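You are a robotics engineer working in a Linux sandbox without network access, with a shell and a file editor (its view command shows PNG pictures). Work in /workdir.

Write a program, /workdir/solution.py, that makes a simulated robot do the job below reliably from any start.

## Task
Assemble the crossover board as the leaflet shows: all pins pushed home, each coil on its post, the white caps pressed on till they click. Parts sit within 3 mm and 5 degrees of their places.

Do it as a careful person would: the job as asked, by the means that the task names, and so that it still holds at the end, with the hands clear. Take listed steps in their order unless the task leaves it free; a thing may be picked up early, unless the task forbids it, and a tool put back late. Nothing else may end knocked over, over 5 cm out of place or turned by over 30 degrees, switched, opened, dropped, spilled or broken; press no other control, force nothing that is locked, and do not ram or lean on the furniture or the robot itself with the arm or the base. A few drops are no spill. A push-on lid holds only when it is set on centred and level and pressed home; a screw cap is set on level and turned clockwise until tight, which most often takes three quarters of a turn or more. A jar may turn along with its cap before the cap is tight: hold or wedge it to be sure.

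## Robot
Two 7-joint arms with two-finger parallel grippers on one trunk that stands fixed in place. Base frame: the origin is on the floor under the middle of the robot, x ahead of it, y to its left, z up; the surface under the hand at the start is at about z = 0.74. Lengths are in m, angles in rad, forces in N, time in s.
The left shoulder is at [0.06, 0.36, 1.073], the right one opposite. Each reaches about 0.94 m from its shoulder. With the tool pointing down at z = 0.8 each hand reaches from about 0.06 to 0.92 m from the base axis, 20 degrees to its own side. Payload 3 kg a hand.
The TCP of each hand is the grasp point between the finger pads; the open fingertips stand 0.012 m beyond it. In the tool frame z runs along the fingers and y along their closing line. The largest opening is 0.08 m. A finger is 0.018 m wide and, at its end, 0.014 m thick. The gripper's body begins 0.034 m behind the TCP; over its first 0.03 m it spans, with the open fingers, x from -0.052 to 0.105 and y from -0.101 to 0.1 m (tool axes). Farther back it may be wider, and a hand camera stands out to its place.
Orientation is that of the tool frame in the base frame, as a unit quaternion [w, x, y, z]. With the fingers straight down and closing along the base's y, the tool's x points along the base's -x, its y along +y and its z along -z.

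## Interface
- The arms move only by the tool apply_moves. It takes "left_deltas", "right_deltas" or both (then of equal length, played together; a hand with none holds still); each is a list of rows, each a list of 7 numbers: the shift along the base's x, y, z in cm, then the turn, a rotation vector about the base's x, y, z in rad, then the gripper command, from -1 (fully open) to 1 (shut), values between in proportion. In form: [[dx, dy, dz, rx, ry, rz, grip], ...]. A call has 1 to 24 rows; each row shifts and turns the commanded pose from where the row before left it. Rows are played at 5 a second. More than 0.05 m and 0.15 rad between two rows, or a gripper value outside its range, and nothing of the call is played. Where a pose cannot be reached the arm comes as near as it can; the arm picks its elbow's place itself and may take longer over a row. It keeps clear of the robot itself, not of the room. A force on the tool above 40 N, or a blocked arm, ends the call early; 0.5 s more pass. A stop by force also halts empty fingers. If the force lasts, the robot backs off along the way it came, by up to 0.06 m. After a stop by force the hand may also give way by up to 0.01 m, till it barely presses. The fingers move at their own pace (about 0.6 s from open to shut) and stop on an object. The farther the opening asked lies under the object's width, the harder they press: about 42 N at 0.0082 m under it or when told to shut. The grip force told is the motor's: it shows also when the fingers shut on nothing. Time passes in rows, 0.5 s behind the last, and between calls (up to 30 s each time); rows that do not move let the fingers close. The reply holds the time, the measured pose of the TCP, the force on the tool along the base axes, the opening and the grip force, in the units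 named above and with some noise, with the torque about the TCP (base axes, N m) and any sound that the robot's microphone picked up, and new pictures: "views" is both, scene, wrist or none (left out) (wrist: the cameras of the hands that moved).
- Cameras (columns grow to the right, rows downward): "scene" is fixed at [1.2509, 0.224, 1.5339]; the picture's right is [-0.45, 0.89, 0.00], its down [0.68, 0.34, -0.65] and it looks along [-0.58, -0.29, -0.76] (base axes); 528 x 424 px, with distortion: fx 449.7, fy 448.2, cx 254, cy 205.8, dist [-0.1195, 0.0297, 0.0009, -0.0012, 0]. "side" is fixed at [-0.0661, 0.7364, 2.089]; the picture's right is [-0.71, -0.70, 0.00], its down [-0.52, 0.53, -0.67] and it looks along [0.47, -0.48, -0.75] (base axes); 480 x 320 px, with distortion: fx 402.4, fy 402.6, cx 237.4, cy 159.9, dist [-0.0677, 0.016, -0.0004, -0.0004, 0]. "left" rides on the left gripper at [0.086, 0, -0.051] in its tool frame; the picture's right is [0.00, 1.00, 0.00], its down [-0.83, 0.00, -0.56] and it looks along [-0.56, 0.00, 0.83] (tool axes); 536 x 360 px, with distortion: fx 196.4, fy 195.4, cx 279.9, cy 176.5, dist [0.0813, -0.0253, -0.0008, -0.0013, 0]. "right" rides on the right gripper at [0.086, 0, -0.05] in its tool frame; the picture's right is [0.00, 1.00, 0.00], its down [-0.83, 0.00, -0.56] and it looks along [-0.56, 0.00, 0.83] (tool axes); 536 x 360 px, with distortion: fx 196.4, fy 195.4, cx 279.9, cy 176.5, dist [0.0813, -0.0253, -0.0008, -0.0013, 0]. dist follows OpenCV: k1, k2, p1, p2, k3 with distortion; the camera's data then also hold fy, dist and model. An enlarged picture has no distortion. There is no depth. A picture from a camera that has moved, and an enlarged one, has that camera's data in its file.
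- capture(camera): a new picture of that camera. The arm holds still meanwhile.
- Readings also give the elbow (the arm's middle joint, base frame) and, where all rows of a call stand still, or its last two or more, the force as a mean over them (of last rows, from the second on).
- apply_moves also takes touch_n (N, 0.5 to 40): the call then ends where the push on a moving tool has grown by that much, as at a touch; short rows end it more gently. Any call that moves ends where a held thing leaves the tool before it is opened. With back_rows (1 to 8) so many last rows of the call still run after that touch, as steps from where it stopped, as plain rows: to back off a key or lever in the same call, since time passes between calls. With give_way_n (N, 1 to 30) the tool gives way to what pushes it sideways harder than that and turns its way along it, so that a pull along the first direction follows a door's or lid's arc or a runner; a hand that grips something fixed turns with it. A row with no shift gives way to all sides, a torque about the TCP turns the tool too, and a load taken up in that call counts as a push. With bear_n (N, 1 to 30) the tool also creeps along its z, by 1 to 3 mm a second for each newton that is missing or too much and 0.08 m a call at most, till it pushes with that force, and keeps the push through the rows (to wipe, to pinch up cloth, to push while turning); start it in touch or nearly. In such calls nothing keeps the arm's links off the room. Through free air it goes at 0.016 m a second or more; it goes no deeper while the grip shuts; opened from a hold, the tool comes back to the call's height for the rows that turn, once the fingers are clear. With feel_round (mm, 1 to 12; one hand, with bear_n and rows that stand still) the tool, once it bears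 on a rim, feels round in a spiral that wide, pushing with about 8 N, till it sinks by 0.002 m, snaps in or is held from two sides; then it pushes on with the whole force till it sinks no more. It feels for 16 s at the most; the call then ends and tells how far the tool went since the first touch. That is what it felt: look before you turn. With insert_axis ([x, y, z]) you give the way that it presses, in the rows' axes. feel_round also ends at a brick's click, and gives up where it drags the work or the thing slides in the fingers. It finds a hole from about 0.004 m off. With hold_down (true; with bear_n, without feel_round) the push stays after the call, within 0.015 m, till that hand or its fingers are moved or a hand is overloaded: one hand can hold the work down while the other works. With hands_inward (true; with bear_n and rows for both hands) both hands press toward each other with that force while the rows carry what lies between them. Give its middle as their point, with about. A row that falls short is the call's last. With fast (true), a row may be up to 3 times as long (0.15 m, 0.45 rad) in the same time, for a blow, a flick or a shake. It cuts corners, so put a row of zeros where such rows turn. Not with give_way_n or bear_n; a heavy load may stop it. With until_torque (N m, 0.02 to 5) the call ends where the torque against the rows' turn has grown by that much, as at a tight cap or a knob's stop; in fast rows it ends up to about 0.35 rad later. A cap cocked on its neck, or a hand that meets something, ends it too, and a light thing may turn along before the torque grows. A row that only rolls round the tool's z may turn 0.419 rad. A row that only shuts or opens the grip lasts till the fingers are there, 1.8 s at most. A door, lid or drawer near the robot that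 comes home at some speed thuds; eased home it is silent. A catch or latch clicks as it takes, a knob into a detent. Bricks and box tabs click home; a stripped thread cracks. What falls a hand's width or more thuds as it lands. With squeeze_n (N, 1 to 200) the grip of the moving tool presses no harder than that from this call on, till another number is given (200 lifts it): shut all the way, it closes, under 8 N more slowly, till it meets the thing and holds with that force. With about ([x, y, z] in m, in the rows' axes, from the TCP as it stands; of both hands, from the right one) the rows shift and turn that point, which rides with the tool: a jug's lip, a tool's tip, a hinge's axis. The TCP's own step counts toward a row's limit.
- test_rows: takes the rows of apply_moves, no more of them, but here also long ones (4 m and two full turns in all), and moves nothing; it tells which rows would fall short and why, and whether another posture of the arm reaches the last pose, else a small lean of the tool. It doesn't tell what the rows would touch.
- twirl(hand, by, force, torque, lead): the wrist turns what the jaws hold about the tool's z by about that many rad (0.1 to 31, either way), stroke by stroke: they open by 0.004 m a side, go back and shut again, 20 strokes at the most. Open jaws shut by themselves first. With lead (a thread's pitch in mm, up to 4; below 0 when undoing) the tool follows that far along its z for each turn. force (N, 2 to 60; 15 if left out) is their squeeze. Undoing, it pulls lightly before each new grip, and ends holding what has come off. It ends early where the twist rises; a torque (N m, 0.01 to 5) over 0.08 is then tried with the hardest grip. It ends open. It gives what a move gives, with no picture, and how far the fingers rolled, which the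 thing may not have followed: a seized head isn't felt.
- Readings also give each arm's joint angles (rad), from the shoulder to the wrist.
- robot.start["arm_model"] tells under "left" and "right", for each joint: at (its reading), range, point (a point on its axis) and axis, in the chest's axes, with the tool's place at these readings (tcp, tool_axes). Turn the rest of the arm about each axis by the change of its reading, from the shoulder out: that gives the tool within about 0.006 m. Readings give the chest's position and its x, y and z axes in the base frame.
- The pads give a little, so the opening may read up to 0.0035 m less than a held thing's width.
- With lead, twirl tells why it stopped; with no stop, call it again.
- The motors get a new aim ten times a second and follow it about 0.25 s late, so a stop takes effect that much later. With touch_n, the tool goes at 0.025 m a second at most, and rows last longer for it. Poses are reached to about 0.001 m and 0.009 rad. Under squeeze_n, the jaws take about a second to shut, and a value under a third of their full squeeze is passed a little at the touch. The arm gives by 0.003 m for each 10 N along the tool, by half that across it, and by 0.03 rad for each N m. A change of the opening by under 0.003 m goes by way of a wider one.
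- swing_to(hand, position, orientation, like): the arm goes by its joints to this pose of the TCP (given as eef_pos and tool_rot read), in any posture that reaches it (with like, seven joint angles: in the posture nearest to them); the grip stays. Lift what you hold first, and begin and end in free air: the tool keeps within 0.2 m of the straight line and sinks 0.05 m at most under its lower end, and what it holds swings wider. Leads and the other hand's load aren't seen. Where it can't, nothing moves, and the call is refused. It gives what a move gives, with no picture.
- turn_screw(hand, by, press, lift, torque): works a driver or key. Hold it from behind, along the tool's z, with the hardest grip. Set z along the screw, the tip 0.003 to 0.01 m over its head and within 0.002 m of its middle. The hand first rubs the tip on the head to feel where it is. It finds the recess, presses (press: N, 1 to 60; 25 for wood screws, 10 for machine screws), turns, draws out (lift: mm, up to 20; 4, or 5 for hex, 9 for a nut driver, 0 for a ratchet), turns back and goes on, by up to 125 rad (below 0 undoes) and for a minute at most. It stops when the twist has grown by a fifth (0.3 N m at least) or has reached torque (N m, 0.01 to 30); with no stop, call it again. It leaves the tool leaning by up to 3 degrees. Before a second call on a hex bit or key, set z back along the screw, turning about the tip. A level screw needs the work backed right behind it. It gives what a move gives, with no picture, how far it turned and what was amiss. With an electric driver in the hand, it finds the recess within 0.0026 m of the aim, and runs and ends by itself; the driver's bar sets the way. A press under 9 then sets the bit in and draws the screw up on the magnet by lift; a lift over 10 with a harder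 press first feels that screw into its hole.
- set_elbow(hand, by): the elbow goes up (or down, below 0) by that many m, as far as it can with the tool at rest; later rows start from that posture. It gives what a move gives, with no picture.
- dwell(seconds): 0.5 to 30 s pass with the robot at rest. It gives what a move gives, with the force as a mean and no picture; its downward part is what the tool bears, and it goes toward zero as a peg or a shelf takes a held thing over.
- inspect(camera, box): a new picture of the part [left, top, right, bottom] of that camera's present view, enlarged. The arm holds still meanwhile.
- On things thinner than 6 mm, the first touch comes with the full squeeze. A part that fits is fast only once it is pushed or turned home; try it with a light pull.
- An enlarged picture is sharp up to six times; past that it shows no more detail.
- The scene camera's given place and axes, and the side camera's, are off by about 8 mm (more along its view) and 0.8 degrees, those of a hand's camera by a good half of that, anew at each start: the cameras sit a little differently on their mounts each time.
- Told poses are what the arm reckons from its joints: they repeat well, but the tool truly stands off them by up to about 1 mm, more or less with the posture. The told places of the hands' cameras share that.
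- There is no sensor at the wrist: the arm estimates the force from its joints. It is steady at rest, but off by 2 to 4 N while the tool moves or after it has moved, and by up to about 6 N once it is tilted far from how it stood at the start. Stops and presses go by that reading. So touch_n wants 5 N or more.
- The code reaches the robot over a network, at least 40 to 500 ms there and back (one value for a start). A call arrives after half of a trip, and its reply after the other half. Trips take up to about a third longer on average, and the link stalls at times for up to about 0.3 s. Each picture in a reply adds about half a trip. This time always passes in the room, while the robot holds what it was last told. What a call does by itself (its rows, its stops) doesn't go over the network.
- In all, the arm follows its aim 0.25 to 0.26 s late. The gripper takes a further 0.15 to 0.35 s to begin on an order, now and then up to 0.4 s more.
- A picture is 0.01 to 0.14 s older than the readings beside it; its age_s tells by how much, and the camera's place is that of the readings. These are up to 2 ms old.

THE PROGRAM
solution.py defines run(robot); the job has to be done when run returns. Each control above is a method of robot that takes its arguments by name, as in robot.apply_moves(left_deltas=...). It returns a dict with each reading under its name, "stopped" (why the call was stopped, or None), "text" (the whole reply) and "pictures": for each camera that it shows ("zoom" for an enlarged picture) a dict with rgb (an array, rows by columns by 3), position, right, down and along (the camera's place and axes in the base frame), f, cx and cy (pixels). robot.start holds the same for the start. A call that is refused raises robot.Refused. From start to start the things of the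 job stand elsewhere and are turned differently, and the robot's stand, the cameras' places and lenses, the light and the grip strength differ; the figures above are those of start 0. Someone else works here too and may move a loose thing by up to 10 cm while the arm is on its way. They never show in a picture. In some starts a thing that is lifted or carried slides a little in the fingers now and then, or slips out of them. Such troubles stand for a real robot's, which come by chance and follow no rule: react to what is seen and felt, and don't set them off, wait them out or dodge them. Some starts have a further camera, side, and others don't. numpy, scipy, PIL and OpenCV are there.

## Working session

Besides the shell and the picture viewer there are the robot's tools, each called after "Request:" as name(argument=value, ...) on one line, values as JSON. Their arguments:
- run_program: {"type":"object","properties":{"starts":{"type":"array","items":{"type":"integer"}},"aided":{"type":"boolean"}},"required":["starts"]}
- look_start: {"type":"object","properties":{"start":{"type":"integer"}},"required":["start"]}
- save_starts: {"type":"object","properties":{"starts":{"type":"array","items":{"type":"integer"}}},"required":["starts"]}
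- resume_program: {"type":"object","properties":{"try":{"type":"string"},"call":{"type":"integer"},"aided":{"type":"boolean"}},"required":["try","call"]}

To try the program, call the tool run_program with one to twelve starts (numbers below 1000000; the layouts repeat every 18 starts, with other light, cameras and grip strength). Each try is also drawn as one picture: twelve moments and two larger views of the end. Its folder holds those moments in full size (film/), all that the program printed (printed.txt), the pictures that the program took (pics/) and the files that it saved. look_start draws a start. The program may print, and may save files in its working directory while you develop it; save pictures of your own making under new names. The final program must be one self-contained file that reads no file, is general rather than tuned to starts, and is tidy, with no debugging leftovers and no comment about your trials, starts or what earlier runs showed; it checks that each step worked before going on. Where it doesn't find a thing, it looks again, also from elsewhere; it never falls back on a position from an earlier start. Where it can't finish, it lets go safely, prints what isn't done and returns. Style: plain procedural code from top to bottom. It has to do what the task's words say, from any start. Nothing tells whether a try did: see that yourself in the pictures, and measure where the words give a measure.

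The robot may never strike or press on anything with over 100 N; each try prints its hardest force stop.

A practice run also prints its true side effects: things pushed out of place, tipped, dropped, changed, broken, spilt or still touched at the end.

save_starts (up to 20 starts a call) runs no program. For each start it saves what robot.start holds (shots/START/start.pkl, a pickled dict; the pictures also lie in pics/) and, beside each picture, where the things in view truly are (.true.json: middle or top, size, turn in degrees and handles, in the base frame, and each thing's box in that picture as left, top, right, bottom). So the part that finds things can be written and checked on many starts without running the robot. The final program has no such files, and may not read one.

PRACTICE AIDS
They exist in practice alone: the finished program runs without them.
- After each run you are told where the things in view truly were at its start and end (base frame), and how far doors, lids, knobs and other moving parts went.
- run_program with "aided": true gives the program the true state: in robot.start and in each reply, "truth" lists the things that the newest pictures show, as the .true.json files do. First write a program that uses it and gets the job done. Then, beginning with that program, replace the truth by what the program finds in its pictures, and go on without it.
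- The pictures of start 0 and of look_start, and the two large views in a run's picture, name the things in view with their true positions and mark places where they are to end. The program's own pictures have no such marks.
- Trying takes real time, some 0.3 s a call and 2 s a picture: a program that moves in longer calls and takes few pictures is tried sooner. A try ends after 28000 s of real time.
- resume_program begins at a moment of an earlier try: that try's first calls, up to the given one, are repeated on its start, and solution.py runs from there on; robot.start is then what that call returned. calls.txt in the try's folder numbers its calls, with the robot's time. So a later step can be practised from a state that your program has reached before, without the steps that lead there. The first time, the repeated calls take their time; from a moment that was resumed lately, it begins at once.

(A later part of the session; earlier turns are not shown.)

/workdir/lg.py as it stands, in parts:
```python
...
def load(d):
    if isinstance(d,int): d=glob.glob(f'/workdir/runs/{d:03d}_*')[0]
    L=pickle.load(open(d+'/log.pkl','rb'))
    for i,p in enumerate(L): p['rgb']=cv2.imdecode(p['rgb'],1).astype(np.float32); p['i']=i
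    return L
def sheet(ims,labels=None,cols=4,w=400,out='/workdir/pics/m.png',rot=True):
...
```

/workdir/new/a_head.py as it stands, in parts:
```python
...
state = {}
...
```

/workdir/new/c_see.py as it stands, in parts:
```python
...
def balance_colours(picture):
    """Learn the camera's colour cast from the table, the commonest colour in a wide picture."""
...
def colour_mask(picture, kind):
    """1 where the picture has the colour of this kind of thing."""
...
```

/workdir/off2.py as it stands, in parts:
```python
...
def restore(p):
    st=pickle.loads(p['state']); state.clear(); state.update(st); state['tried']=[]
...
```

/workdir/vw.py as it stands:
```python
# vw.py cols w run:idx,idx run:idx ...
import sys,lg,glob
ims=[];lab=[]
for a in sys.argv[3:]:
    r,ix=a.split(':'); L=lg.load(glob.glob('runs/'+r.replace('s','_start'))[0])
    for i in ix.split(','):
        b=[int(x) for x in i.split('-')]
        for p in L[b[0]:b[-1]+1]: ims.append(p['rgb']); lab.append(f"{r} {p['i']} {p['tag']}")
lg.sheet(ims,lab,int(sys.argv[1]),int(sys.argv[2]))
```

Request:
run_program(starts=[220,221,222,223,224,225,226,227,228,229,230,231], aided=true)

```text
start 220: the program ran to its end; ended at 1639 s after 996 calls; force stops 0; side effects: none; picture: runs/017_start220/film.png
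truly, at the start (base frame, m): large coil middle [0.824, 0.218, 0.751], turned -118.0 degrees; small coil middle [0.804, 0.323, 0.751], turned -80.0 degrees; medium coil middle [0.59, 0.119, 0.751], turned -120.0 degrees; white resistor middle [0.686, -0.284, 0.76], turned -74.0 degrees; green resistor middle [0.755, -0.344, 0.76], turned -74.0 degrees; white resistor middle [0.707, -0.357, 0.76], turned -74.0 degrees; red capacitor middle [0.83, -0.243, 0.768], turned -74.0 degrees; yellow capacitor middle [0.734, -0.271, 0.765], turned -74.0 degrees; blue capacitor middle [0.851, -0.316, 0.769], turned -74.0 degrees; yellow capacitor middle [0.803, -0.33, 0.765], turned -74.0 degrees; orange connector middle [0.782, -0.257, 0.761], turned -74.0 degrees; coil cap middle [0.743, 0.246, 0.746], turned -53.0 degrees; coil cap middle [0.674, 0.252, 0.746], turned -60.0 degrees; coil cap middle [0.691, 0.19, 0.746], turned -60.0 degrees; kitting block middle [0.769, -0.3, 0.748], turned -74.0 degrees; crossover board middle [0.745, -0.005, 0.764], turned -90.0 degrees
truly, at the end (base frame, m): large coil middle [0.792, 0.085, 0.764], turned 165.0 degrees; small coil middle [0.791, -0.005, 0.764], turned -66.0 degrees; medium coil middle [0.791, -0.095, 0.764], turned 106.0 degrees; white resistor middle [0.737, 0.085, 0.758], turned -90.0 degrees; green resistor middle [0.737, -0.005, 0.757], turned 90.0 degrees; white resistor middle [0.737, -0.095, 0.758], turned -90.0 degrees; red capacitor middle [0.691, 0.093, 0.766], turned -90.0 degrees; yellow capacitor middle [0.691, 0.041, 0.762], turned -90.0 degrees; blue capacitor middle [0.691, -0.002, 0.766], turned 90.0 degrees; yellow capacitor middle [0.691, -0.046, 0.762], turned -90.0 degrees; orange connector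 middle [0.691, -0.101, 0.758], turned -90.0 degrees; coil cap middle [0.792, 0.085, 0.782], turned -69.0 degrees; coil cap middle [0.792, -0.095, 0.782], turned -22.0 degrees; coil cap middle [0.792, -0.005, 0.782], turned -59.0 degrees; kitting block middle [0.763, -0.282, 0.748], turned -77.0 degrees

start 221: the program ran to its end; ended at 3256 s after 2190 calls; force stops 0; side effects: none; picture: runs/017_start221/film.png
truly, at the start (base frame, m): large coil middle [0.823, 0.217, 0.751], turned -122.0 degrees; small coil middle [0.771, 0.35, 0.751], turned -54.0 degrees; medium coil middle [0.696, 0.201, 0.751], turned -79.0 degrees; white resistor middle [0.722, -0.271, 0.76], turned -79.0 degrees; green resistor middle [0.786, -0.336, 0.76], turned -79.0 degrees; white resistor middle [0.737, -0.345, 0.76], turned -79.0 degrees; red capacitor middle [0.869, -0.241, 0.768], turned -79.0 degrees; yellow capacitor middle [0.771, -0.261, 0.765], turned -79.0 degrees; blue capacitor middle [0.884, -0.316, 0.769], turned -79.0 degrees; yellow capacitor middle [0.835, -0.326, 0.765], turned -79.0 degrees; orange connector middle [0.82, -0.251, 0.761], turned -79.0 degrees; coil cap middle [0.591, 0.147, 0.746], turned -97.0 degrees; coil cap middle [0.746, 0.287, 0.746], turned -117.0 degrees; coil cap middle [0.678, 0.364, 0.746], turned -113.0 degrees; crossover board middle [0.745, -0.005, 0.764], turned -90.0 degrees; kitting block middle [0.803, -0.293, 0.748], turned -79.0 degrees
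truly, at the end (base frame, m): large coil middle [0.792, 0.085, 0.764], turned 164.0 degrees; small coil middle [0.791, -0.005, 0.764], turned -40.0 degrees; medium coil middle [0.791, -0.096, 0.764], turned -64.0 degrees; white resistor middle [0.736, 0.085, 0.758], turned -90.0 degrees; green resistor middle [0.736, -0.005, 0.758], turned -90.0 degrees; white resistor middle [0.736, -0.095, 0.757], turned -90.0 degrees; red capacitor middle [0.69, 0.093, 0.766], turned -90.0 degrees; yellow capacitor middle [0.69, 0.041, 0.762], turned -90.0 degrees; blue capacitor middle [0.69, -0.003, 0.767], turned -90.0 degrees; yellow capacitor middle [0.69, -0.047, 0.762], turned 90.0 degrees; orange connector middle [0.69, -0.101, 0.759], turned 90.0 degrees; coil cap middle [0.791, -0.095, 0.782], turned -84.0 degrees; coil cap middle [0.586, -0.033, 0.746], turned 167.0 degrees; coil cap middle [0.791, -0.005, 0.782], turned -113.0 degrees; kitting block middle [0.799, -0.293, 0.748], turned -80.0 degrees
FAILED cap on the large coil the cap would not go home

start 222: the program ran to its end; ended at 1057 s after 665 calls; force stops 0; side effects: none; picture: runs/017_start222/film.png
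truly, at the start (base frame, m): large coil middle [0.877, 0.2, 0.751], turned -65.0 degrees; small coil middle [0.581, 0.182, 0.751], turned -90.0 degrees; medium coil middle [0.696, 0.185, 0.751], turned -107.0 degrees; white resistor middle [0.587, -0.233, 0.76], turned -96.0 degrees; green resistor middle [0.629, -0.314, 0.76], turned -96.0 degrees; white resistor middle [0.58, -0.309, 0.76], turned -96.0 degrees; red capacitor middle [0.736, -0.248, 0.768], turned -96.0 degrees; yellow capacitor middle [0.637, -0.238, 0.765], turned -96.0 degrees; blue capacitor middle [0.729, -0.324, 0.769], turned -96.0 degrees; yellow capacitor middle [0.679, -0.319, 0.765], turned -96.0 degrees; orange connector middle [0.686, -0.243, 0.761], turned -96.0 degrees; coil cap middle [0.607, 0.084, 0.746], turned -93.0 degrees; coil cap middle [0.682, 0.3, 0.746], turned -96.0 degrees; coil cap middle [0.769, 0.304, 0.746], turned -117.0 degrees; kitting block middle [0.658, -0.278, 0.748], turned -96.0 degrees; crossover board middle [0.745, -0.005, 0.764], turned -90.0 degrees
truly, at the end (base frame, m): large coil middle [0.792, 0.085, 0.764], turned -80.0 degrees; small coil middle [0.791, -0.004, 0.764], turned -75.0 degrees; medium coil middle [0.792, -0.094, 0.764], turned -89.0 degrees; white resistor middle [0.737, -0.094, 0.758], turned -90.0 degrees; green resistor middle [0.737, -0.004, 0.758], turned -90.0 degrees; white resistor middle [0.737, 0.085, 0.758], turned -90.0 degrees; red capacitor middle [0.691, 0.094, 0.766], turned -90.0 degrees; yellow capacitor middle [0.691, 0.042, 0.762], turned -90.0 degrees; blue capacitor middle [0.691, -0.001, 0.767], turned -90.0 degrees; yellow capacitor middle [0.691, -0.045, 0.762], turned -90.0 degrees; orange connector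 middle [0.691, -0.101, 0.759], turned -90.0 degrees; coil cap middle [0.792, -0.094, 0.782], turned -87.0 degrees; coil cap middle [0.792, -0.004, 0.782], turned -96.0 degrees; coil cap middle [0.792, 0.086, 0.782], turned -135.0 degrees; kitting block middle [0.659, -0.277, 0.748], turned -96.0 degrees

start 223: the program ran to its end; ended at 933 s after 693 calls; force stops 0; side effects: none; picture: runs/017_start223/film.png
truly, at the start (base frame, m): large coil middle [0.853, 0.192, 0.751], turned -104.0 degrees; small coil middle [0.773, 0.322, 0.751], turned -86.0 degrees; medium coil middle [0.685, 0.216, 0.751], turned -93.0 degrees; white resistor middle [0.71, -0.277, 0.76], turned -67.0 degrees; green resistor middle [0.786, -0.328, 0.76], turned -67.0 degrees; white resistor middle [0.74, -0.347, 0.76], turned -67.0 degrees; red capacitor middle [0.848, -0.219, 0.768], turned -67.0 degrees; yellow capacitor middle [0.756, -0.258, 0.765], turned -67.0 degrees; blue capacitor middle [0.878, -0.289, 0.769], turned -67.0 degrees; yellow capacitor middle [0.832, -0.308, 0.765], turned -67.0 degrees; orange connector middle [0.802, -0.238, 0.761], turned -67.0 degrees; coil cap middle [0.591, 0.09, 0.746], turned -86.0 degrees; coil cap middle [0.624, 0.237, 0.746], turned -79.0 degrees; coil cap middle [0.75, 0.177, 0.746], turned -64.0 degrees; kitting block middle [0.794, -0.283, 0.748], turned -67.0 degrees; crossover board middle [0.745, -0.005, 0.764], turned -90.0 degrees
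truly, at the end (base frame, m): large coil middle [0.792, 0.085, 0.764], turned -76.0 degrees; small coil middle [0.791, -0.005, 0.764], turned -102.0 degrees; medium coil middle [0.792, -0.095, 0.764], turned -130.0 degrees; white resistor middle [0.737, 0.085, 0.758], turned -90.0 degrees; green resistor middle [0.737, -0.005, 0.758], turned -90.0 degrees; white resistor middle [0.737, -0.095, 0.758], turned 90.0 degrees; red capacitor middle [0.69, 0.093, 0.766], turned -90.0 degrees; yellow capacitor middle [0.691, 0.041, 0.762], turned -90.0 degrees; blue capacitor middle [0.691, -0.003, 0.767], turned -90.0 degrees; yellow capacitor middle [0.691, -0.046, 0.762], turned -90.0 degrees; orange connector middle [0.691, -0.101, 0.759], turned -90.0 degrees; coil cap middle [0.792, -0.005, 0.782], turned -85.0 degrees; coil cap middle [0.792, -0.095, 0.782], turned -64.0 degrees; coil cap middle [0.792, 0.085, 0.782], turned -79.0 degrees; kitting block middle [0.794, -0.283, 0.748], turned -67.0 degrees

start 224: the program ran to its end; ended at 2002 s after 1162 calls; force stops 0; side effects: none; picture: runs/017_start224/film.png
truly, at the start (base frame, m): large coil middle [0.857, 0.233, 0.751], turned -99.0 degrees; small coil middle [0.709, 0.315, 0.751], turned -92.0 degrees; medium coil middle [0.739, 0.23, 0.751], turned -98.0 degrees; white resistor middle [0.625, -0.241, 0.76], turned -95.0 degrees; green resistor middle [0.668, -0.321, 0.76], turned -95.0 degrees; white resistor middle [0.618, -0.316, 0.76], turned -95.0 degrees; red capacitor middle [0.774, -0.254, 0.768], turned -95.0 degrees; yellow capacitor middle [0.675, -0.245, 0.765], turned -95.0 degrees; blue capacitor middle [0.768, -0.329, 0.769], turned -95.0 degrees;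 yellow capacitor middle [0.718, -0.325, 0.765], turned -95.0 degrees; orange connector middle [0.725, -0.249, 0.761], turned -95.0 degrees; coil cap middle [0.631, 0.186, 0.746], turned -77.0 degrees; coil cap middle [0.598, 0.138, 0.746], turned -90.0 degrees; coil cap middle [0.639, 0.233, 0.746], turned -98.0 degrees; kitting block middle [0.696, -0.285, 0.748], turned -95.0 degrees; crossover board middle [0.745, -0.005, 0.764], turned -90.0 degrees
truly, at the end (base frame, m): large coil middle [0.792, 0.085, 0.764], turned -101.0 degrees; small coil middle [0.791, -0.005, 0.764], turned -68.0 degrees; medium coil middle [0.792, -0.096, 0.764], turned 90.0 degrees; white resistor middle [0.737, -0.095, 0.758], turned 90.0 degrees; green resistor middle [0.737, -0.005, 0.758], turned -90.0 degrees; white resistor middle [0.737, 0.085, 0.758], turned 90.0 degrees; red capacitor middle [0.691, 0.093, 0.766], turned -90.0 degrees; yellow capacitor middle [0.691, 0.041, 0.762], turned -90.0 degrees; blue capacitor middle [0.691, -0.002, 0.767], turned -90.0 degrees; yellow capacitor middle [0.691, -0.046, 0.763], turned -90.0 degrees; orange connector middle [0.691, -0.101, 0.759], turned -90.0 degrees; coil cap middle [0.792, 0.085, 0.782], turned -93.0 degrees; coil cap middle [0.792, -0.095, 0.782], turned -60.0 degrees; coil cap middle [0.792, -0.005, 0.782], turned -111.0 degrees; kitting block middle [0.704, -0.295, 0.748], turned -102.0 degrees

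start 225: the program ran to its end; ended at 1680 s after 1156 calls; force stops 0; side effects: none; picture: runs/017_start225/film.png
truly, at the start (base frame, m): large coil middle [0.813, 0.271, 0.751], turned -94.0 degrees; small coil middle [0.795, 0.341, 0.751], turned -82.0 degrees; medium coil middle [0.702, 0.24, 0.751], turned -108.0 degrees; white resistor middle [0.616, -0.215, 0.76], turned -90.0 degrees; green resistor middle [0.666, -0.291, 0.76], turned -90.0 degrees; white resistor middle [0.616, -0.291, 0.76], turned -90.0 degrees; red capacitor middle [0.766, -0.215, 0.768], turned -90.0 degrees; yellow capacitor middle [0.666, -0.215, 0.765], turned -90.0 degrees; blue capacitor middle [0.766, -0.291, 0.769], turned -90.0 degrees; yellow capacitor middle [0.716, -0.291, 0.765], turned -90.0 degrees; orange connector middle [0.716, -0.215, 0.761], turned -90.0 degrees; coil cap middle [0.606, 0.221, 0.746], turned -121.0 degrees; coil cap middle [0.723, 0.307, 0.746], turned -66.0 degrees; coil cap middle [0.555, 0.272, 0.746], turned -68.0 degrees; kitting block middle [0.691, -0.253, 0.748], turned -90.0 degrees; crossover board middle [0.745, -0.005, 0.764], turned -90.0 degrees
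truly, at the end (base frame, m): large coil middle [0.792, 0.085, 0.764], turned 131.0 degrees; small coil middle [0.791, -0.005, 0.764], turned 3.0 degrees; medium coil middle [0.792, -0.094, 0.764], turned 86.0 degrees; white resistor middle [0.737, -0.095, 0.758], turned -90.0 degrees; green resistor middle [0.737, -0.005, 0.758], turned -90.0 degrees; white resistor middle [0.737, 0.085, 0.758], turned -90.0 degrees; red capacitor middle [0.691, 0.093, 0.766], turned -90.0 degrees; yellow capacitor middle [0.691, 0.041, 0.762], turned -90.0 degrees; blue capacitor middle [0.691, -0.002, 0.767], turned -90.0 degrees; yellow capacitor middle [0.691, -0.046, 0.762], turned -90.0 degrees; orange connector middle [0.691, -0.101, 0.758], turned -90.0 degrees; coil cap middle [0.792, -0.005, 0.782], turned 123.0 degrees; coil cap middle [0.792, 0.085, 0.782], turned 34.0 degrees; coil cap middle [0.792, -0.095, 0.782], turned -53.0 degrees; kitting block middle [0.666, -0.25, 0.748], turned -96.0 degrees

start 226: the program ran to its end; ended at 1382 s after 958 calls; force stops 0; side effects: none; picture: runs/017_start226/film.png
truly, at the start (base frame, m): large coil middle [0.823, 0.254, 0.751], turned -66.0 degrees; small coil middle [0.785, 0.333, 0.751], turned -119.0 degrees; medium coil middle [0.745, 0.23, 0.751], turned -94.0 degrees; white resistor middle [0.609, -0.237, 0.76], turned -82.0 degrees; green resistor middle [0.67, -0.305, 0.76], turned -82.0 degrees; white resistor middle [0.62, -0.312, 0.76], turned -82.0 degrees; red capacitor middle [0.758, -0.216, 0.768], turned -82.0 degrees; yellow capacitor middle [0.659, -0.23, 0.765], turned -82.0 degrees; blue capacitor middle [0.769, -0.291, 0.769], turned -82.0 degrees; yellow capacitor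 middle [0.719, -0.298, 0.765], turned -82.0 degrees; orange connector middle [0.708, -0.223, 0.761], turned -82.0 degrees; coil cap middle [0.63, 0.165, 0.746], turned -88.0 degrees; coil cap middle [0.731, 0.296, 0.746], turned -76.0 degrees; coil cap middle [0.668, 0.354, 0.746], turned -55.0 degrees; kitting block middle [0.689, -0.264, 0.748], turned -82.0 degrees; crossover board middle [0.745, -0.005, 0.764], turned -90.0 degrees
truly, at the end (base frame, m): large coil middle [0.792, 0.085, 0.764], turned -81.0 degrees; small coil middle [0.791, -0.004, 0.764], turned -105.0 degrees; medium coil middle [0.791, -0.094, 0.764], turned 73.0 degrees; white resistor middle [0.737, -0.095, 0.758], turned -90.0 degrees; green resistor middle [0.737, -0.004, 0.758], turned -90.0 degrees; white resistor middle [0.737, 0.086, 0.758], turned -90.0 degrees; red capacitor middle [0.691, 0.094, 0.766], turned -90.0 degrees; yellow capacitor middle [0.691, 0.042, 0.762], turned -90.0 degrees; blue capacitor middle [0.691, -0.001, 0.767], turned -90.0 degrees; yellow capacitor middle [0.691, -0.046, 0.762], turned 90.0 degrees; orange connector middle [0.691, -0.1, 0.758], turned -90.0 degrees; coil cap middle [0.792, -0.094, 0.782], turned -163.0 degrees; coil cap middle [0.792, 0.086, 0.782], turned -91.0 degrees; coil cap middle [0.792, -0.004, 0.782], turned 45.0 degrees; kitting block middle [0.693, -0.264, 0.748], turned -83.0 degrees

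start 227: the program ran to its end; ended at 1623 s after 1035 calls; force stops 0; side effects: none; picture: runs/017_start227/film.png
truly, at the start (base frame, m): large coil middle [0.833, 0.2, 0.751], turned -74.0 degrees; small coil middle [0.716, 0.286, 0.751], turned -94.0 degrees; medium coil middle [0.75, 0.212, 0.751], turned -84.0 degrees; white resistor middle [0.695, -0.269, 0.76], turned -78.0 degrees; green resistor middle [0.761, -0.332, 0.76], turned -78.0 degrees; white resistor middle [0.712, -0.343, 0.76], turned -78.0 degrees; red capacitor middle [0.842, -0.237, 0.768], turned -78.0 degrees; yellow capacitor middle [0.744, -0.258, 0.765], turned -78.0 degrees; blue capacitor middle [0.858, -0.311, 0.769], turned -78.0 degrees; yellow capacitor middle [0.809, -0.322, 0.765], turned -78.0 degrees; orange connector middle [0.793, -0.247, 0.761], turned -78.0 degrees; coil cap middle [0.583, 0.081, 0.746], turned -91.0 degrees; coil cap middle [0.677, 0.188, 0.746], turned -98.0 degrees; coil cap middle [0.76, 0.325, 0.746], turned -94.0 degrees; kitting block middle [0.777, -0.29, 0.748], turned -78.0 degrees; crossover board middle [0.745, -0.005, 0.764], turned -90.0 degrees
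truly, at the end (base frame, m): large coil middle [0.792, 0.085, 0.764], turned -116.0 degrees; small coil middle [0.791, -0.005, 0.764], turned -78.0 degrees; medium coil middle [0.791, -0.095, 0.764], turned 169.0 degrees; white resistor middle [0.736, 0.085, 0.758], turned -90.0 degrees; green resistor middle [0.736, -0.005, 0.758], turned -90.0 degrees; white resistor middle [0.736, -0.095, 0.758], turned -90.0 degrees; red capacitor middle [0.69, 0.093, 0.766], turned -90.0 degrees; yellow capacitor middle [0.69, 0.041, 0.762], turned -90.0 degrees; blue capacitor middle [0.69, -0.002, 0.767], turned -90.0 degrees; yellow capacitor middle [0.69, -0.046, 0.762], turned -90.0 degrees; orange connector middle [0.69, -0.101, 0.759], turned -90.0 degrees; coil cap middle [0.775, -0.104, 0.785], turned -17.0 degrees; coil cap middle [0.791, -0.005, 0.782], turned -98.0 degrees; coil cap middle [0.791, 0.085, 0.782], turned -109.0 degrees; kitting block middle [0.781, -0.291, 0.748], turned -80.0 degrees
FAILED cap on the medium coil no cap was found

start 228: the program ran to its end; ended at 2544 s after 1626 calls; force stops 0; side effects: none; picture: runs/017_start228/film.png
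truly, at the start (base frame, m): large coil middle [0.814, 0.265, 0.751], turned -125.0 degrees; small coil middle [0.689, 0.337, 0.751], turned -79.0 degrees; medium coil middle [0.709, 0.226, 0.751], turned -90.0 degrees; white resistor middle [0.654, -0.236, 0.76], turned -90.0 degrees; green resistor middle [0.704, -0.312, 0.76], turned -90.0 degrees; white resistor middle [0.654, -0.312, 0.76], turned -90.0 degrees; red capacitor middle [0.804, -0.236, 0.768], turned -90.0 degrees; yellow capacitor middle [0.704, -0.236, 0.765], turned -90.0 degrees; blue capacitor middle [0.804, -0.312, 0.769], turned -90.0 degrees; yellow capacitor middle [0.754, -0.312, 0.765], turned -90.0 degrees; orange connector middle [0.754, -0.236, 0.761], turned -90.0 degrees; coil cap middle [0.594, 0.104, 0.746], turned -86.0 degrees; coil cap middle [0.648, 0.26, 0.746], turned -92.0 degrees; coil cap middle [0.648, 0.187, 0.746], turned -118.0 degrees; kitting block middle [0.729, -0.274, 0.748], turned -90.0 degrees; crossover board middle [0.745, -0.005, 0.764], turned -90.0 degrees
truly, at the end (base frame, m): large coil middle [0.791, 0.085, 0.764], turned -139.0 degrees; small coil middle [0.791, -0.005, 0.764], turned -94.0 degrees; medium coil middle [0.792, -0.095, 0.764], turned -178.0 degrees; white resistor middle [0.737, -0.095, 0.758], turned -90.0 degrees; green resistor middle [0.737, -0.005, 0.758], turned -90.0 degrees; white resistor middle [0.737, 0.085, 0.757], turned -90.0 degrees; red capacitor middle [0.691, 0.093, 0.765], turned -90.0 degrees; yellow capacitor middle [0.691, 0.041, 0.762], turned -90.0 degrees; blue capacitor middle [0.691, -0.003, 0.767], turned -90.0 degrees; yellow capacitor middle [0.691, -0.046, 0.762], turned -90.0 degrees; orange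 connector middle [0.691, -0.101, 0.759], turned -90.0 degrees; coil cap middle [0.792, -0.095, 0.782], turned -82.0 degrees; coil cap middle [0.792, -0.005, 0.782], turned -45.0 degrees; coil cap middle [0.792, 0.085, 0.782], turned -131.0 degrees; kitting block middle [0.728, -0.269, 0.748], turned -91.0 degrees

start 229: the program ran to its end; ended at 1199 s after 689 calls; force stops 0; side effects: none; picture: runs/017_start229/film.png
truly, at the start (base frame, m): large coil middle [0.823, 0.251, 0.751], turned -89.0 degrees; small coil middle [0.741, 0.328, 0.751], turned -63.0 degrees; medium coil middle [0.613, 0.147, 0.751], turned -124.0 degrees; white resistor middle [0.699, -0.275, 0.76], turned -91.0 degrees; green resistor middle [0.748, -0.352, 0.76], turned -91.0 degrees; white resistor middle [0.698, -0.351, 0.76], turned -91.0 degrees; red capacitor middle [0.849, -0.277, 0.768], turned -91.0 degrees; yellow capacitor middle [0.749, -0.276, 0.765], turned -91.0 degrees; blue capacitor middle [0.848, -0.353, 0.769], turned -91.0 degrees; yellow capacitor middle [0.798, -0.352, 0.765], turned -91.0 degrees; orange connector middle [0.799, -0.276, 0.761], turned -91.0 degrees; coil cap middle [0.682, 0.177, 0.746], turned -69.0 degrees; coil cap middle [0.72, 0.23, 0.746], turned -95.0 degrees; coil cap middle [0.668, 0.247, 0.746], turned -85.0 degrees; kitting block middle [0.773, -0.314, 0.748], turned -91.0 degrees; crossover board middle [0.745, -0.005, 0.764], turned -90.0 degrees
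truly, at the end (base frame, m): large coil middle [0.791, 0.085, 0.764], turned 145.0 degrees; small coil middle [0.791, -0.005, 0.764], turned -58.0 degrees; medium coil middle [0.791, -0.095, 0.764], turned 147.0 degrees; white resistor middle [0.737, -0.095, 0.758], turned -90.0 degrees; green resistor middle [0.737, -0.005, 0.758], turned -90.0 degrees; white resistor middle [0.736, 0.085, 0.758], turned -90.0 degrees; red capacitor middle [0.69, 0.093, 0.766], turned -90.0 degrees; yellow capacitor middle [0.691, 0.041, 0.762], turned -90.0 degrees; blue capacitor middle [0.691, -0.003, 0.767], turned -90.0 degrees; yellow capacitor middle [0.691, -0.046, 0.762], turned -90.0 degrees; orange connector middle [0.691, -0.101, 0.759], turned -90.0 degrees; coil cap middle [0.792, -0.005, 0.782], turned -8.0 degrees; coil cap middle [0.791, 0.085, 0.782], turned -110.0 degrees; coil cap middle [0.792, -0.095, 0.782], turned -82.0 degrees; kitting block middle [0.773, -0.311, 0.748], turned -91.0 degrees

start 230: the program ran to its end; ended at 1437 s after 945 calls; force stops 0; side effects: none; picture: runs/017_start230/film.png
truly, at the start (base frame, m): large coil middle [0.838, 0.214, 0.751], turned -82.0 degrees; small coil middle [0.723, 0.283, 0.751], turned -81.0 degrees; medium coil middle [0.595, 0.135, 0.751], turned -91.0 degrees; white resistor middle [0.717, -0.213, 0.76], turned -112.0 degrees; green resistor middle [0.734, -0.302, 0.76], turned -112.0 degrees; white resistor middle [0.688, -0.283, 0.76], turned -112.0 degrees; red capacitor middle [0.856, -0.27, 0.768], turned -112.0 degrees; yellow capacitor middle [0.763, -0.232, 0.765], turned -112.0 degrees; blue capacitor middle [0.827, -0.34, 0.769], turned -112.0 degrees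; yellow capacitor middle [0.781, -0.321, 0.765], turned -112.0 degrees; orange connector middle [0.809, -0.251, 0.761], turned -112.0 degrees; coil cap middle [0.626, 0.188, 0.746], turned -70.0 degrees; coil cap middle [0.609, 0.276, 0.746], turned -68.0 degrees; coil cap middle [0.671, 0.373, 0.746], turned -109.0 degrees; crossover board middle [0.745, -0.005, 0.764], turned -90.0 degrees; kitting block middle [0.772, -0.276, 0.748], turned -112.0 degrees
truly, at the end (base frame, m): large coil middle [0.791, 0.086, 0.764], turned -75.0 degrees; small coil middle [0.791, -0.004, 0.764], turned -32.0 degrees; medium coil middle [0.791, -0.095, 0.764], turned -75.0 degrees; white resistor middle [0.737, -0.095, 0.757], turned -90.0 degrees; green resistor middle [0.737, -0.005, 0.758], turned 90.0 degrees; white resistor middle [0.736, 0.085, 0.758], turned -90.0 degrees; red capacitor middle [0.69, 0.093, 0.766], turned -90.0 degrees; yellow capacitor middle [0.691, 0.041, 0.762], turned -90.0 degrees; blue capacitor middle [0.691, -0.002, 0.766], turned -90.0 degrees; yellow capacitor middle [0.691, -0.046, 0.762], turned -90.0 degrees; orange connector middle [0.778, -0.149, 0.76], turned 92.0 degrees; coil cap middle [0.792, -0.005, 0.782], turned -70.0 degrees; coil cap middle [0.792, -0.095, 0.782], turned -155.0 degrees; coil cap middle [0.791, 0.085, 0.782], turned -124.0 degrees; kitting block middle [0.773, -0.275, 0.748], turned -112.0 degrees
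FAILED J1 no orange connector was found

start 231: the program ran to its end; ended at 2145 s after 1435 calls; force stops 0; side effects: none; picture: runs/017_start231/film.png
truly, at the start (base frame, m): large coil middle [0.853, 0.207, 0.751], turned -120.0 degrees; small coil middle [0.781, 0.349, 0.751], turned -56.0 degrees; medium coil middle [0.589, 0.084, 0.751], turned -64.0 degrees; white resistor middle [0.653, -0.265, 0.76], turned -98.0 degrees; green resistor middle [0.693, -0.347, 0.76], turned -98.0 degrees; white resistor middle [0.643, -0.34, 0.76], turned -98.0 degrees; red capacitor middle [0.802, -0.285, 0.768], turned -98.0 degrees; yellow capacitor middle [0.703, -0.272, 0.765], turned -98.0 degrees; blue capacitor middle [0.792, -0.36, 0.769], turned -98.0 degrees; yellow capacitor middle [0.742, -0.354, 0.765], turned -98.0 degrees; orange connector middle [0.752, -0.278, 0.761], turned -98.0 degrees; coil cap middle [0.684, 0.247, 0.746], turned -97.0 degrees; coil cap middle [0.594, 0.266, 0.746], turned -56.0 degrees; coil cap middle [0.753, 0.291, 0.746], turned -58.0 degrees; kitting block middle [0.722, -0.313, 0.748], turned -98.0 degrees; crossover board middle [0.745, -0.005, 0.764], turned -90.0 degrees
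truly, at the end (base frame, m): large coil middle [0.792, 0.085, 0.764], turned -135.0 degrees; small coil middle [0.791, -0.004, 0.764], turned -44.0 degrees; medium coil middle [0.791, -0.095, 0.764], turned -46.0 degrees; white resistor middle [0.737, -0.094, 0.758], turned -90.0 degrees; green resistor middle [0.737, -0.004, 0.758], turned -90.0 degrees; white resistor middle [0.737, 0.086, 0.758], turned -90.0 degrees; red capacitor middle [0.691, 0.094, 0.766], turned -90.0 degrees; yellow capacitor middle [0.691, 0.041, 0.762], turned -90.0 degrees; blue capacitor middle [0.691, -0.001, 0.767], turned 90.0 degrees; yellow capacitor middle [0.691, -0.046, 0.762], turned -90.0 degrees; orange connector middle [0.691, -0.1, 0.759], turned -90.0 degrees; coil cap middle [0.792, -0.004, 0.782], turned -97.0 degrees; coil cap middle [0.792, -0.094, 0.782], turned 24.0 degrees; coil cap middle [0.792, 0.086, 0.782], turned -109.0 degrees; kitting block middle [0.722, -0.311, 0.748], turned -98.0 degrees
```

```bash
cd /workdir && python3 sm.py 17 1100
```

```text
220 END 1637.6 14  | R2:DROP exam p20 0.94 z0.08 lyin-zr exam p26 0.98 z-0. stan-xr felt0.5 exam p32 0.95 z1. seat-yr | C2:DROP exam p43 0.91 z1. seat-yr | C3:DROP exam p57 0.93 z-0. openTIGHT-xr exam p63 0.95 z-0. stan-yr slid2(q0.93) felt8.1 felt8.2 felt8.5 felt7.7 felt7.8 exam p74 0.97 z-0. stan-yr felt5.7 felt5.6 slid-3(q0.68) felt2.6 exam p82 0.89 z-0. stan-yr slid3(q1.0) felt1.5 exam p88 0.76 z1. seat-yr | medium:DROP exam p99 0.97 z1. seat-yr slid2(q0.62) | large:felt-0.8 | cap-medium:near q0.0 p114 exam p116 0.96 z1. seat-yl DROP exam p121 0.98 z1. seat-yl
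221 END 3254.6 14  | R2:DROP exam p20 0.94 z-0.99 open-yr exam p26 0.89 z-1. lyin-xl slid-3(q1.0) exam p32 0.99 z0. stan-xr felt0.2 exam p38 0.95 z1. seat-yr | R3:DROP exam p46 0.92 z0. lyin-zr exam p52 0.99 z-0. stan-xr felt0.2 exam p58 0.98 z1. seat-yr | C4:DROP exam p69 0.84 z-0. stan-xr felt0.2 exam p75 0.91 z1. seat-yr | J1:DROP exam p86 0.79 z0. lyin-xr exam p92 0.92 z0. stan-xr felt0.2 exam p98 0.87 z1. seat-yr | medium:near q0.67 p110 | large:felt-0.3 | cap-large:DROP exam p130 0.99 z-0.86 lyin-xl exam p136 1.00 z-1. lyin-xl exam p142 1.00 z-1. lyin-xl exam p148 1.00 z-1. lyin-xl exam p154 1.00 z-1. lyin-xl exam p160 1.00 z-1. lyin-xl slid4(q0.73) exam p166 1.00 z-1. lyin-xl exam p172 0.99 z-1. lyin-xl slid7(q0.5) exam p178 1.00 z-1. lyin-xl exam p184 1.00 z-1. lyin-xl slid6(q0.56) exam p190 1.00 z-1. lyin-xl slid4(q0.31) exam p196 1.00 z-1. lyin-xl slid5(q0.63) exam p202 1.00 z-1. lyin-xl exam p208 1.00 z-1. lyin-xr exam p214 1.00 z-1. lyin-xl slid4(q0.7) exam p220 1.00 z-1. lyin-xl slid5(q0.71) exam p226 1.00 z-1. lyin-xl exam p232 1.00 z-1. lyin-xl slid6(q0.57) exam p238 1.00 z-1. lyin-xl s
222 END 1056.7 14  | R2:DROP exam p20 0.92 z0. lyin-xr slid-2(q0.97) exam p26 0.98 z-0. stan-xr felt-0.7 exam p32 0.94 z1. seat-yr | medium:DROP exam p58 0.93 z1. seat-xr | large:DROP exam p70 0.97 z1. seat-yl | cap-medium:DROP exam p78 0.87 z1. seat-yr | cap-large:DROP exam p89 0.95 z1. seat-yl
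223 END 932.9 14  | R1:exam p15 0.93 z1. DROP exam p20 0.91 z1. seat-yr | R3:DROP exam p31 0.93 z-0. lyin-xr exam p37 0.98 z-0. stan-xr exam p43 0.96 z1. seat-yr | J1:exam p55 0.81 z1. | medium:DROP exam p69 0.79 z1. seat-xr | large:DROP exam p82 0.94 z1. seat-xl | cap-large:DROP exam p97 0.97 z1. seat-yl
224 END 2001.4 14  | R1:DROP exam p17 0.89 z-0. lyin-xr exam p23 0.99 z-0. stan-xr felt6.5 felt5.5 felt-6.8 exam p31 0.98 z-0. lyin-xr exam p37 0.97 z-0. stan-xr felt5.9 felt6.1 felt6.2 slid3(q0.83) exam p46 0.98 z-0. stan-xl slid1(q0.24) felt6.9 slid-23(q0.47) exam p53 0.47 z0. exam p57 0.79 z0.88 seat-xr near q0.68 p60 | R3:exam p67 0.82 z0. lyin-xl near q0.48 p70 exam p72 0.88 z0. lyin-xl exam p78 0.98 z-0. stan-xr felt0.3 exam p84 0.99 z1. seat-yr | C3:DROP exam p101 0.85 z-0. stan-xr exam p107 0.80 z1. seat-xr | medium:DROP exam p118 0.93 z1. seat-yl felt-1. | small:DROP exam p127 0.93 z1. seat-xl near q0.67 p130 | cap-medium:DROP exam p140 0.70 z-1. open-yr near q0.6 p143 slid2(q0.74) exam p146 1.00 z1. seat-xr | cap-small:slid6(q0.49) slid-5(q0.81) exam p156 0.98 z1. seat-yl
225 END 1679.6 14  | C4:DROP exam p29 0.91 z0. stan-xr felt5.7 slid-4(q0.6) felt1.9 exam p36 0.95 z-0. TR TR TR TR TR TR TR TR TR TR TR TR stan-xr slid-10(q0.81) exam p42 0.93 z-0. TR TR TR TR TR TR TR TR TR TR TR TR stan-xr slid2(q0.98) felt6.4 felt6.8 slid-13(q0.82) exam p50 0.94 z-0. TR TR TR TR TR TR TR TR TR stan-xr felt6.2 felt6.3 felt6.5 exam p63 0.91 z-0. TR TR TR TR TR TR TR TR TR TR TR TR stan-xr slid-4(q0.68) felt-4.7 exam p69 0.96 z1. seat-yr | medium:felt1.5 | small:DROP exam p90 0.94 z1. seat-yl | large:DROP exam p99 0.97 z1. seat-yl | cap-small:DROP exam p111 0.91 z-1. open-yl exam p117 1.00 z-1. lyin-xl slid7(q0.3) exam p123 1.00 z0. stan-xr slid-3(q0.66) exam p129 1.00 z1. seat-yr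 | cap-large:DROP exam p137 0.97 z0. lyin-xl exam p143 0.99 z0. stan-xr slid-10(q0.92) exam p149 1.00 z1. seat-yl slid3(q0.87)
226 END 1381.4 14  | R1:DROP exam p17 0.97 z0. lyin-xl exam p23 0.98 z-0. stan-xr felt-0.9 exam p29 0.96 z1. seat-yr | C2:DROP exam p43 0.98 z0. lyin-xr exam p49 0.92 z0. stan-xr felt0.3 exam p55 0.94 z1. seat-yr | C4:DROP exam p63 0.99 z0. stan-yr felt-0.1 exam p69 0.96 z1. seat-yr | C3:DROP exam p80 0.88 z-1. lyin-xr exam p86 0.97 z-0. stan-yr felt0.3 exam p92 0.83 z1. seat-yr | medium:near q0.0 p101 exam p103 0.95 z1. seat-yl | small:felt-0.9 | cap-small:DROP exam p123 1.00 z1. seat-yl
227 END 1623.0 14  | R2:DROP exam p20 0.83 z0. lyin-xr exam p26 0.86 z0. stan-xr felt1. exam p32 0.89 z0.99 seat-yr | C3:felt4.1 | medium:LOST DROP exam p59 0.91 z1. seat-yl | large:DROP exam p72 0.97 z0.99 seat-yl | cap-medium:DROP exam p81 0.20 z1. exam p99 0.48 z-0.4 exam p132 0.37 z0.35 exam p139 0.41 z1. exam p149 0.40 z0.61 exam p152 0.23 z1. exam p155 0.27 z-1. exam p158 0.49 z-0. exam p164 0.41 z-0.29 exam p180 0.23 z0. exam p183 0.24 z1. FAILED | cap-large:DROP exam p196 0.94 z1. seat-yl
228 END 2543.4 14  | R2:DROP exam p20 0.96 z1. seat-yr | C2:slid-20(q0.98) exam p33 0.92 z1. seat-yr | J1:slid-6(q0.93) felt0.6 exam p46 0.90 z1. seat-yr | C3:DROP exam p54 0.94 z0. stan-yr felt-1.9 exam p60 0.79 z1. seat-xr | medium:DROP exam p71 0.85 z1. seat-xr near q0.66 p74 | cap-medium:near q0.0 p86 exam p88 1.00 z1. seat-xr | cap-small:DROP exam p96 0.90 z1. stan-xl exam p102 1.00 z1. seat-yr | cap-large:DROP exam p110 1.00 z-1. lyin-xl slid2(q0.86) exam p116 1.00 z-1. lyin-xl exam p122 0.99 z-1. lyin-xl exam p128 1.00 z-1. lyin-xl exam p134 1.00 z-1. lyin-xl exam p140 0.99 z-1. lyin-xl exam p146 1.00 z-1. lyin-xl exam p152 1.00 z-1. lyin-xl exam p158 1.00 z-1. lyin-xl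 exam p164 0.99 z-1. lyin-xr exam p170 0.98 z-1. lyin-xl exam p176 0.99 z-1. lyin-xl exam p182 1.00 z-1. lyin-xl exam p188 0.99 z-1. lyin-xr exam p194 0.99 z0. stan-xl slid-8(q0.84) exam p200 1.00 z1. seat-yl
229 END 1199.0 14  | C2:DROP exam p26 0.97 z-0. stan-xr exam p32 0.94 z1. seat-yr | C3:DROP exam p46 0.94 z0. openTIGHT-xl exam p52 0.94 z-0. stan-xr felt0.1 exam p58 0.80 z1. seat-xr | small:DROP exam p73 0.94 z1. seat-yl | large:DROP exam p82 0.95 z1. seat-yl | cap-small:DROP exam p94 0.97 z1. seat-yl
230 END 1437.1 14  | R2:DROP exam p20 0.79 z-0. lyin-xr near q0.69 p23 exam p26 0.98 z-0. stan-xr felt0.1 exam p32 0.97 z1. seat-yr | C2:DROP exam p43 0.95 z1. seat-yr | J1:exam p54 0.32 z-0. exam p57 0.26 z0. exam p61 0.24 z0. DROP exam p73 0.30 z0. exam p76 0.32 z0. exam p80 0.27 z0. exam p89 0.28 z0. exam p92 0.29 z0. exam p97 0.30 z0. FAILED | small:DROP exam p114 0.94 z1. seat-yl | cap-medium:DROP exam p127 0.94 z-0. lyin-xl exam p133 0.93 z-0. stan-xr slid4(q0.31) exam p139 1.00 z1. seat-yr
231 END 2144.8 14  | R1:slid-6(q0.9) | C2:DROP exam p26 0.89 z1. seat-yr | C4:DROP exam p34 0.92 z0. lyin-zr exam p40 0.93 z0. stan-xl exam p49 0.94 z0. stan-xr felt0.5 exam p55 0.91 z1. seat-yr | J1:exam p63 0.36 z0. exam p66 0.28 z-0. exam p72 0.96 z1. | C3:DROP exam p80 0.86 z-0. lyin-xr exam p86 0.95 z-0. TR TR TR stan-xr felt0. exam p92 0.78 z1. seat-yr | small:felt-2.2 | cap-medium:DROP exam p118 0.51 z0. exam p121 0.22 z-0. exam p124 0.18 z1. exam p141 0.73 z-1. lyin-xl slid-3(q0.71) exam p147 1.00 z-1. lyin-xl exam p153 1.00 z-1. lyin-xl exam p159 1.00 z-1. lyin-xl exam p165 1.00 z-1. lyin-xl exam p170 1.00 z-1. lyin-xr exam p176 0.97 z0.08 stan-xr slid-4(q0.47) exam p182 1.00 z1. seat-yr | cap-large:DROP exam p193 0.98 z1. seat-yl
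```

```bash
cd /workdir && for s in 230 231 223; do echo == $s; grep -v '^   \.' runs/017_start$s/trace.txt | sed -n '/STEP J1/,/STEP C3/p' | grep -v 'ends\|holes' | sed 's/orange connector//; s/  */ /g' | cut -c1-200 | head -14; done; grep -v '^   \.' runs/017_start223/trace.txt | sed -n '/STEP R1/,+5p' | cut -c1-250; python3 vw.py 3 536 017s230:53,54,60 017s231:62,63,71 017s223:54,55,14
```

```text
== 230
[326] STEP J1
[330] block [ 0.8045 -0.2521] 146.1 35.7
[330] seen p51 blue c 0.829 -0.337 q0.98; red ca 0.857 -0.267 q0.79
[336] seen p52 
[346] block [0.988 0.0435] -155.1 107.5
[346] seen p53 large 0.839 0.214 q1.00; medium 0.594 0.134 q1.00; small 0.723 0.283 q1.00; cap 0.626 0.188 q1.00; cap 0.671 0.373 q1.00; cap 0.608 0.275 q0.98; orange 0.594 0.134 q0.32?; orange 0.840 
[359] examined p54 [0.5838 0.1427 0.7617] z [-0.62 -0.78 -0. ] x [ 0. 0. -1.] q0.32 err=[-225. 395.4 0.7] true yaw -112.0 tilt 0
[369] examined p57 [0.8403 0.2325 0.7593] z [ 0.98 -0.18 0. ] x [ 0. -0. -1.] q0.26 err=[ 25.9 483.1 -1.7] true yaw -112.0 tilt 0
[376] seen p60 orange 0.583 0.121 q0.33?
[389] examined p61 [0.5879 0.1262 0.7569] z [0.79 0.62 0. ] x [ 0. 0. -1.] q0.24 err=[-225.9 374. -4.1] true yaw -112.0 tilt 0
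[397] seen p64 
[405] seen p65 
[408] seen p66 
[411] seen p67 red ca 0.857 -0.268 q0.92; orange 0.811 -0.248 q0.91
== 231
[385] STEP J1
[389] block [ 0.7218 -0.3108] 82.6 2.0
[389] seen p60 blue c 0.792 -0.360 q0.94; red ca 0.801 -0.283 q0.97
[394] seen p61 
[405] block [0.9873 0.0228] 27.6 106.6
[405] seen p62 large 0.852 0.207 q1.00; cap 0.682 0.247 q1.00; cap 0.753 0.291 q1.00; small 0.780 0.349 q0.98; cap 0.592 0.266 q0.96; medium 0.587 0.084 q1.00; orange 0.588 0.084 q0.36?; orange 0.852 
[418] examined p63 [0.5796 0.0932 0.7635] z [ 0.66 -0.75 0. ] x [ 0. -0. -1.] q0.36 err=[-174.8 373.9 2.5] true yaw -98.0 tilt 0
[428] examined p66 [0.8432 0.2205 0.7568] z [-0.9 0.43 -0. ] x [ 0. -0. -1.] q0.28 err=[ 94.3 497. -4.2] true yaw -98.0 tilt 0
[435] seen p69 medium 0.589 0.086 q0.92
[442] seen p70 
[449] seen p71 orange 0.750 -0.276 q0.90?
[460] examined p72 [ 0.7527 -0.2776 0.7648] z [0. 0. 1.] x [0.13 0.99 0. ] q0.96 err=[0.7 0.4 0.3] true yaw -98.0 tilt 0
[461] plan seat y right [ 0.753 -0.278 0.773] tw1.32 lean-0 roll0 -> [ 0.691 -0.1 0.771] tw1.18 lean-0 roll0 tilt0 [0.8]
[464] near p75 [0.1 0.4 0. ] 0.2deg q1.00 err=[0.9 0.8 0.3] true yaw -98.0 tilt 0
== 223
[351] STEP J1
[355] block [ 0.793 -0.2811] 113.0 2.2
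[355] seen p54 blue c 0.878 -0.288 q1.00; red ca 0.848 -0.218 q0.98; orange 0.839 -0.221 q0.56?
[368] examined p55 [ 0.8023 -0.2375 0.7655] z [0. 0. 1.] x [-0.39 0.92 0. ] q0.81 err=[0.3 0.5 1. ] true yaw -67.0 tilt 0
[369] plan seat y right [ 0.802 -0.238 0.774] tw1.81 lean-0 roll0 -> [ 0.691 -0.1 0.771] tw1.18 lean-0 roll0 tilt0 [0.9]
[371] near p58 [-0.4 0.5 0. ] -0.2deg q1.00 err=[-0.2 1. 1. ] true yaw -67.0 tilt 0
[376] hold p59 [-0. -0.6 0.1] 0.0deg q0.90 gap0.0143 err=[0.4 1.3 0.1] true yaw -90.0 tilt 0
[378] touch 2.7 False
[380] pressed -0.5 True
[382] STEP C3
[65] STEP R1
[70] leaflet right [ 0.938 -0.118]
[70] block [ 0.7918 -0.2803] 113.7 4.6
[70] seen p14 yellow 0.759 -0.256 q0.99?; green  0.789 -0.331 q0.98?; blue c 0.892 -0.289 q0.97?; white  0.740 -0.351 q0.96?; white  0.709 -0.277 q0.88?; yellow 0.839 -0.311 q0.87?; red ca 0.858 -0.214 q0.79?; white  0.902 -0.312 q0.47?; orange 0.846
[83] ends white resistor [0.14  0.013] [0.   3.14]
[83] examined p15 white resistor [ 0.7103 -0.2766  0.7649] z [0. 0. 1.] x [-0.39  0.92  0.  ] q0.93 err=[0.3 0.4 1.4] true yaw -67.0 tilt 0
```

View /workdir/pics/m.png

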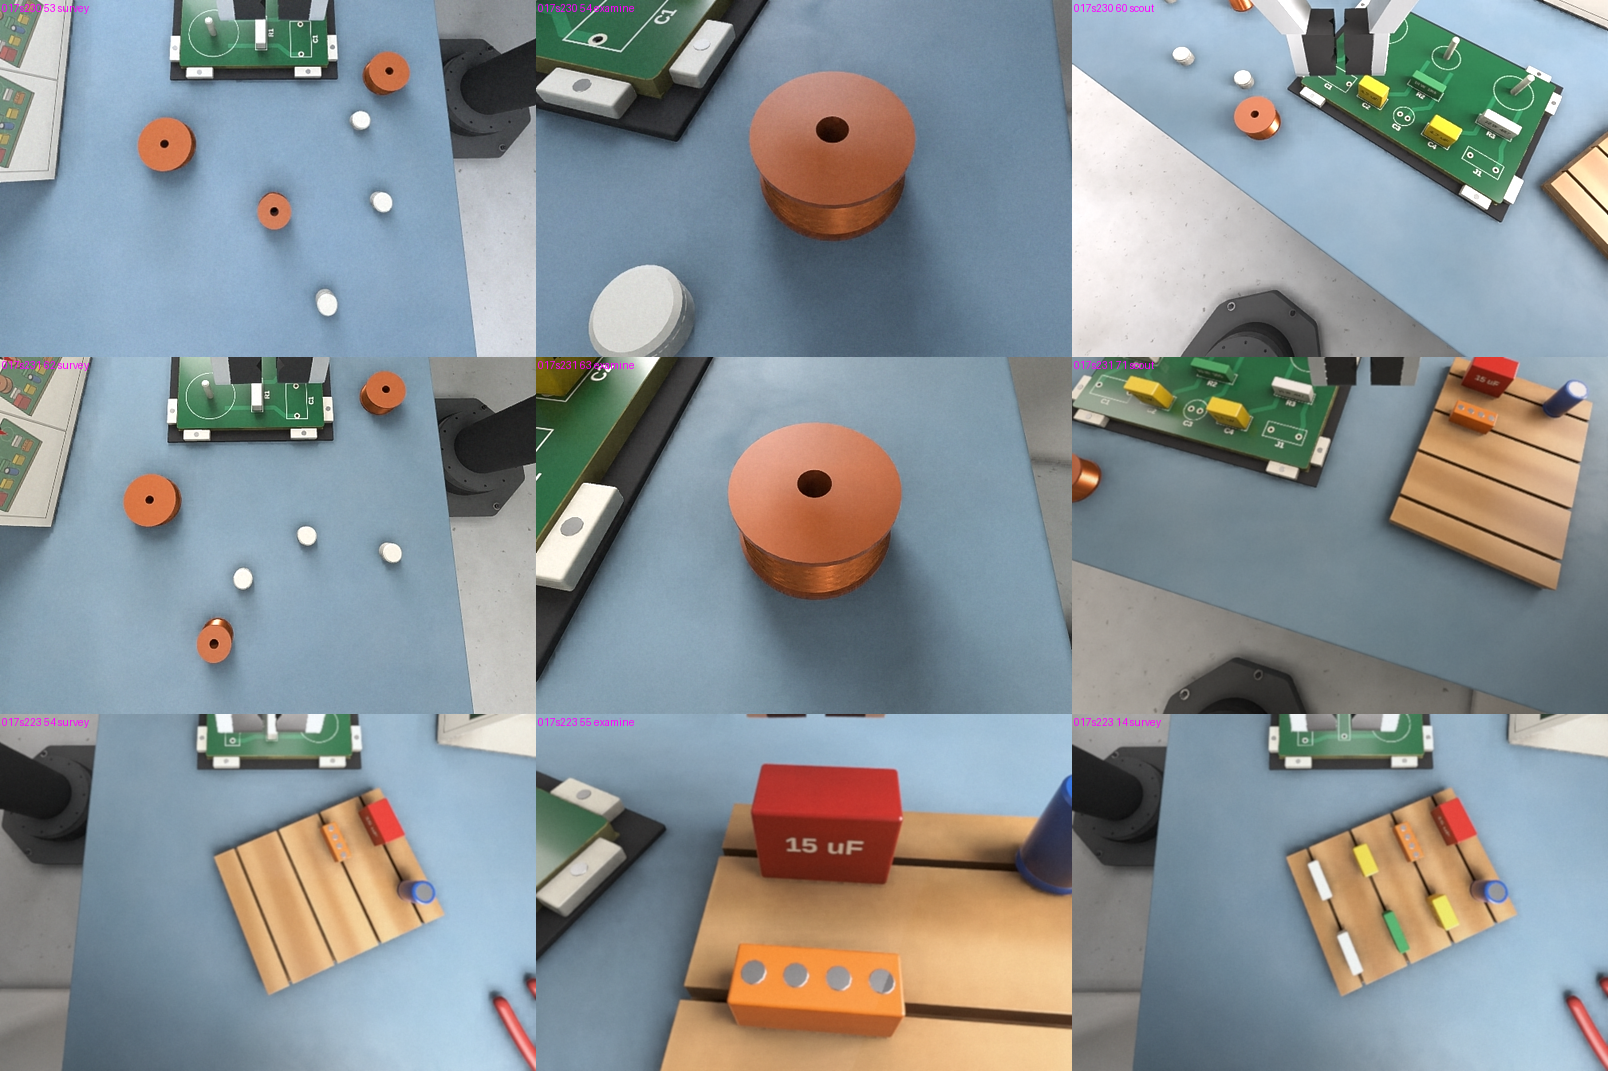

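```bash
cd /workdir && cat > t21.py <<'E'
# masks: t21.py kind[,kind] run:idx ...
from off2 import *
import sys
ims=[];lab=[]
for a in sys.argv[2:]:
    r,ix=a.split(':'); L=lg.load(glob.glob('runs/'+r.replace('s','_start'))[0])
    for i in ix.split(','):
        p=L[int(i)]; restore(p)
        if 'gain' not in state[p['hand']]: balance_colours(p)
        ims.append(p['rgb']*state[p['hand']]['gain']); lab.append(a+' '+str(state[p['hand']]['gain'].round(2)))
        for kind in sys.argv[1].split(','):
            im=p['rgb'].copy(); m=colour_mask(p,kind); im[m>0]=0.4*im[m>0]+[150,0,150]; ims.append(im); lab.append(kind)
lg.sheet(ims,lab,3 if ',' in sys.argv[1] else 4,536 if ',' in sys.argv[1] else 400)
E
python3 t21.py 'orange connector,kitting block' 017s230:51 017s231:60 017s223:54 017s230:72
```

```text
(no output)
```

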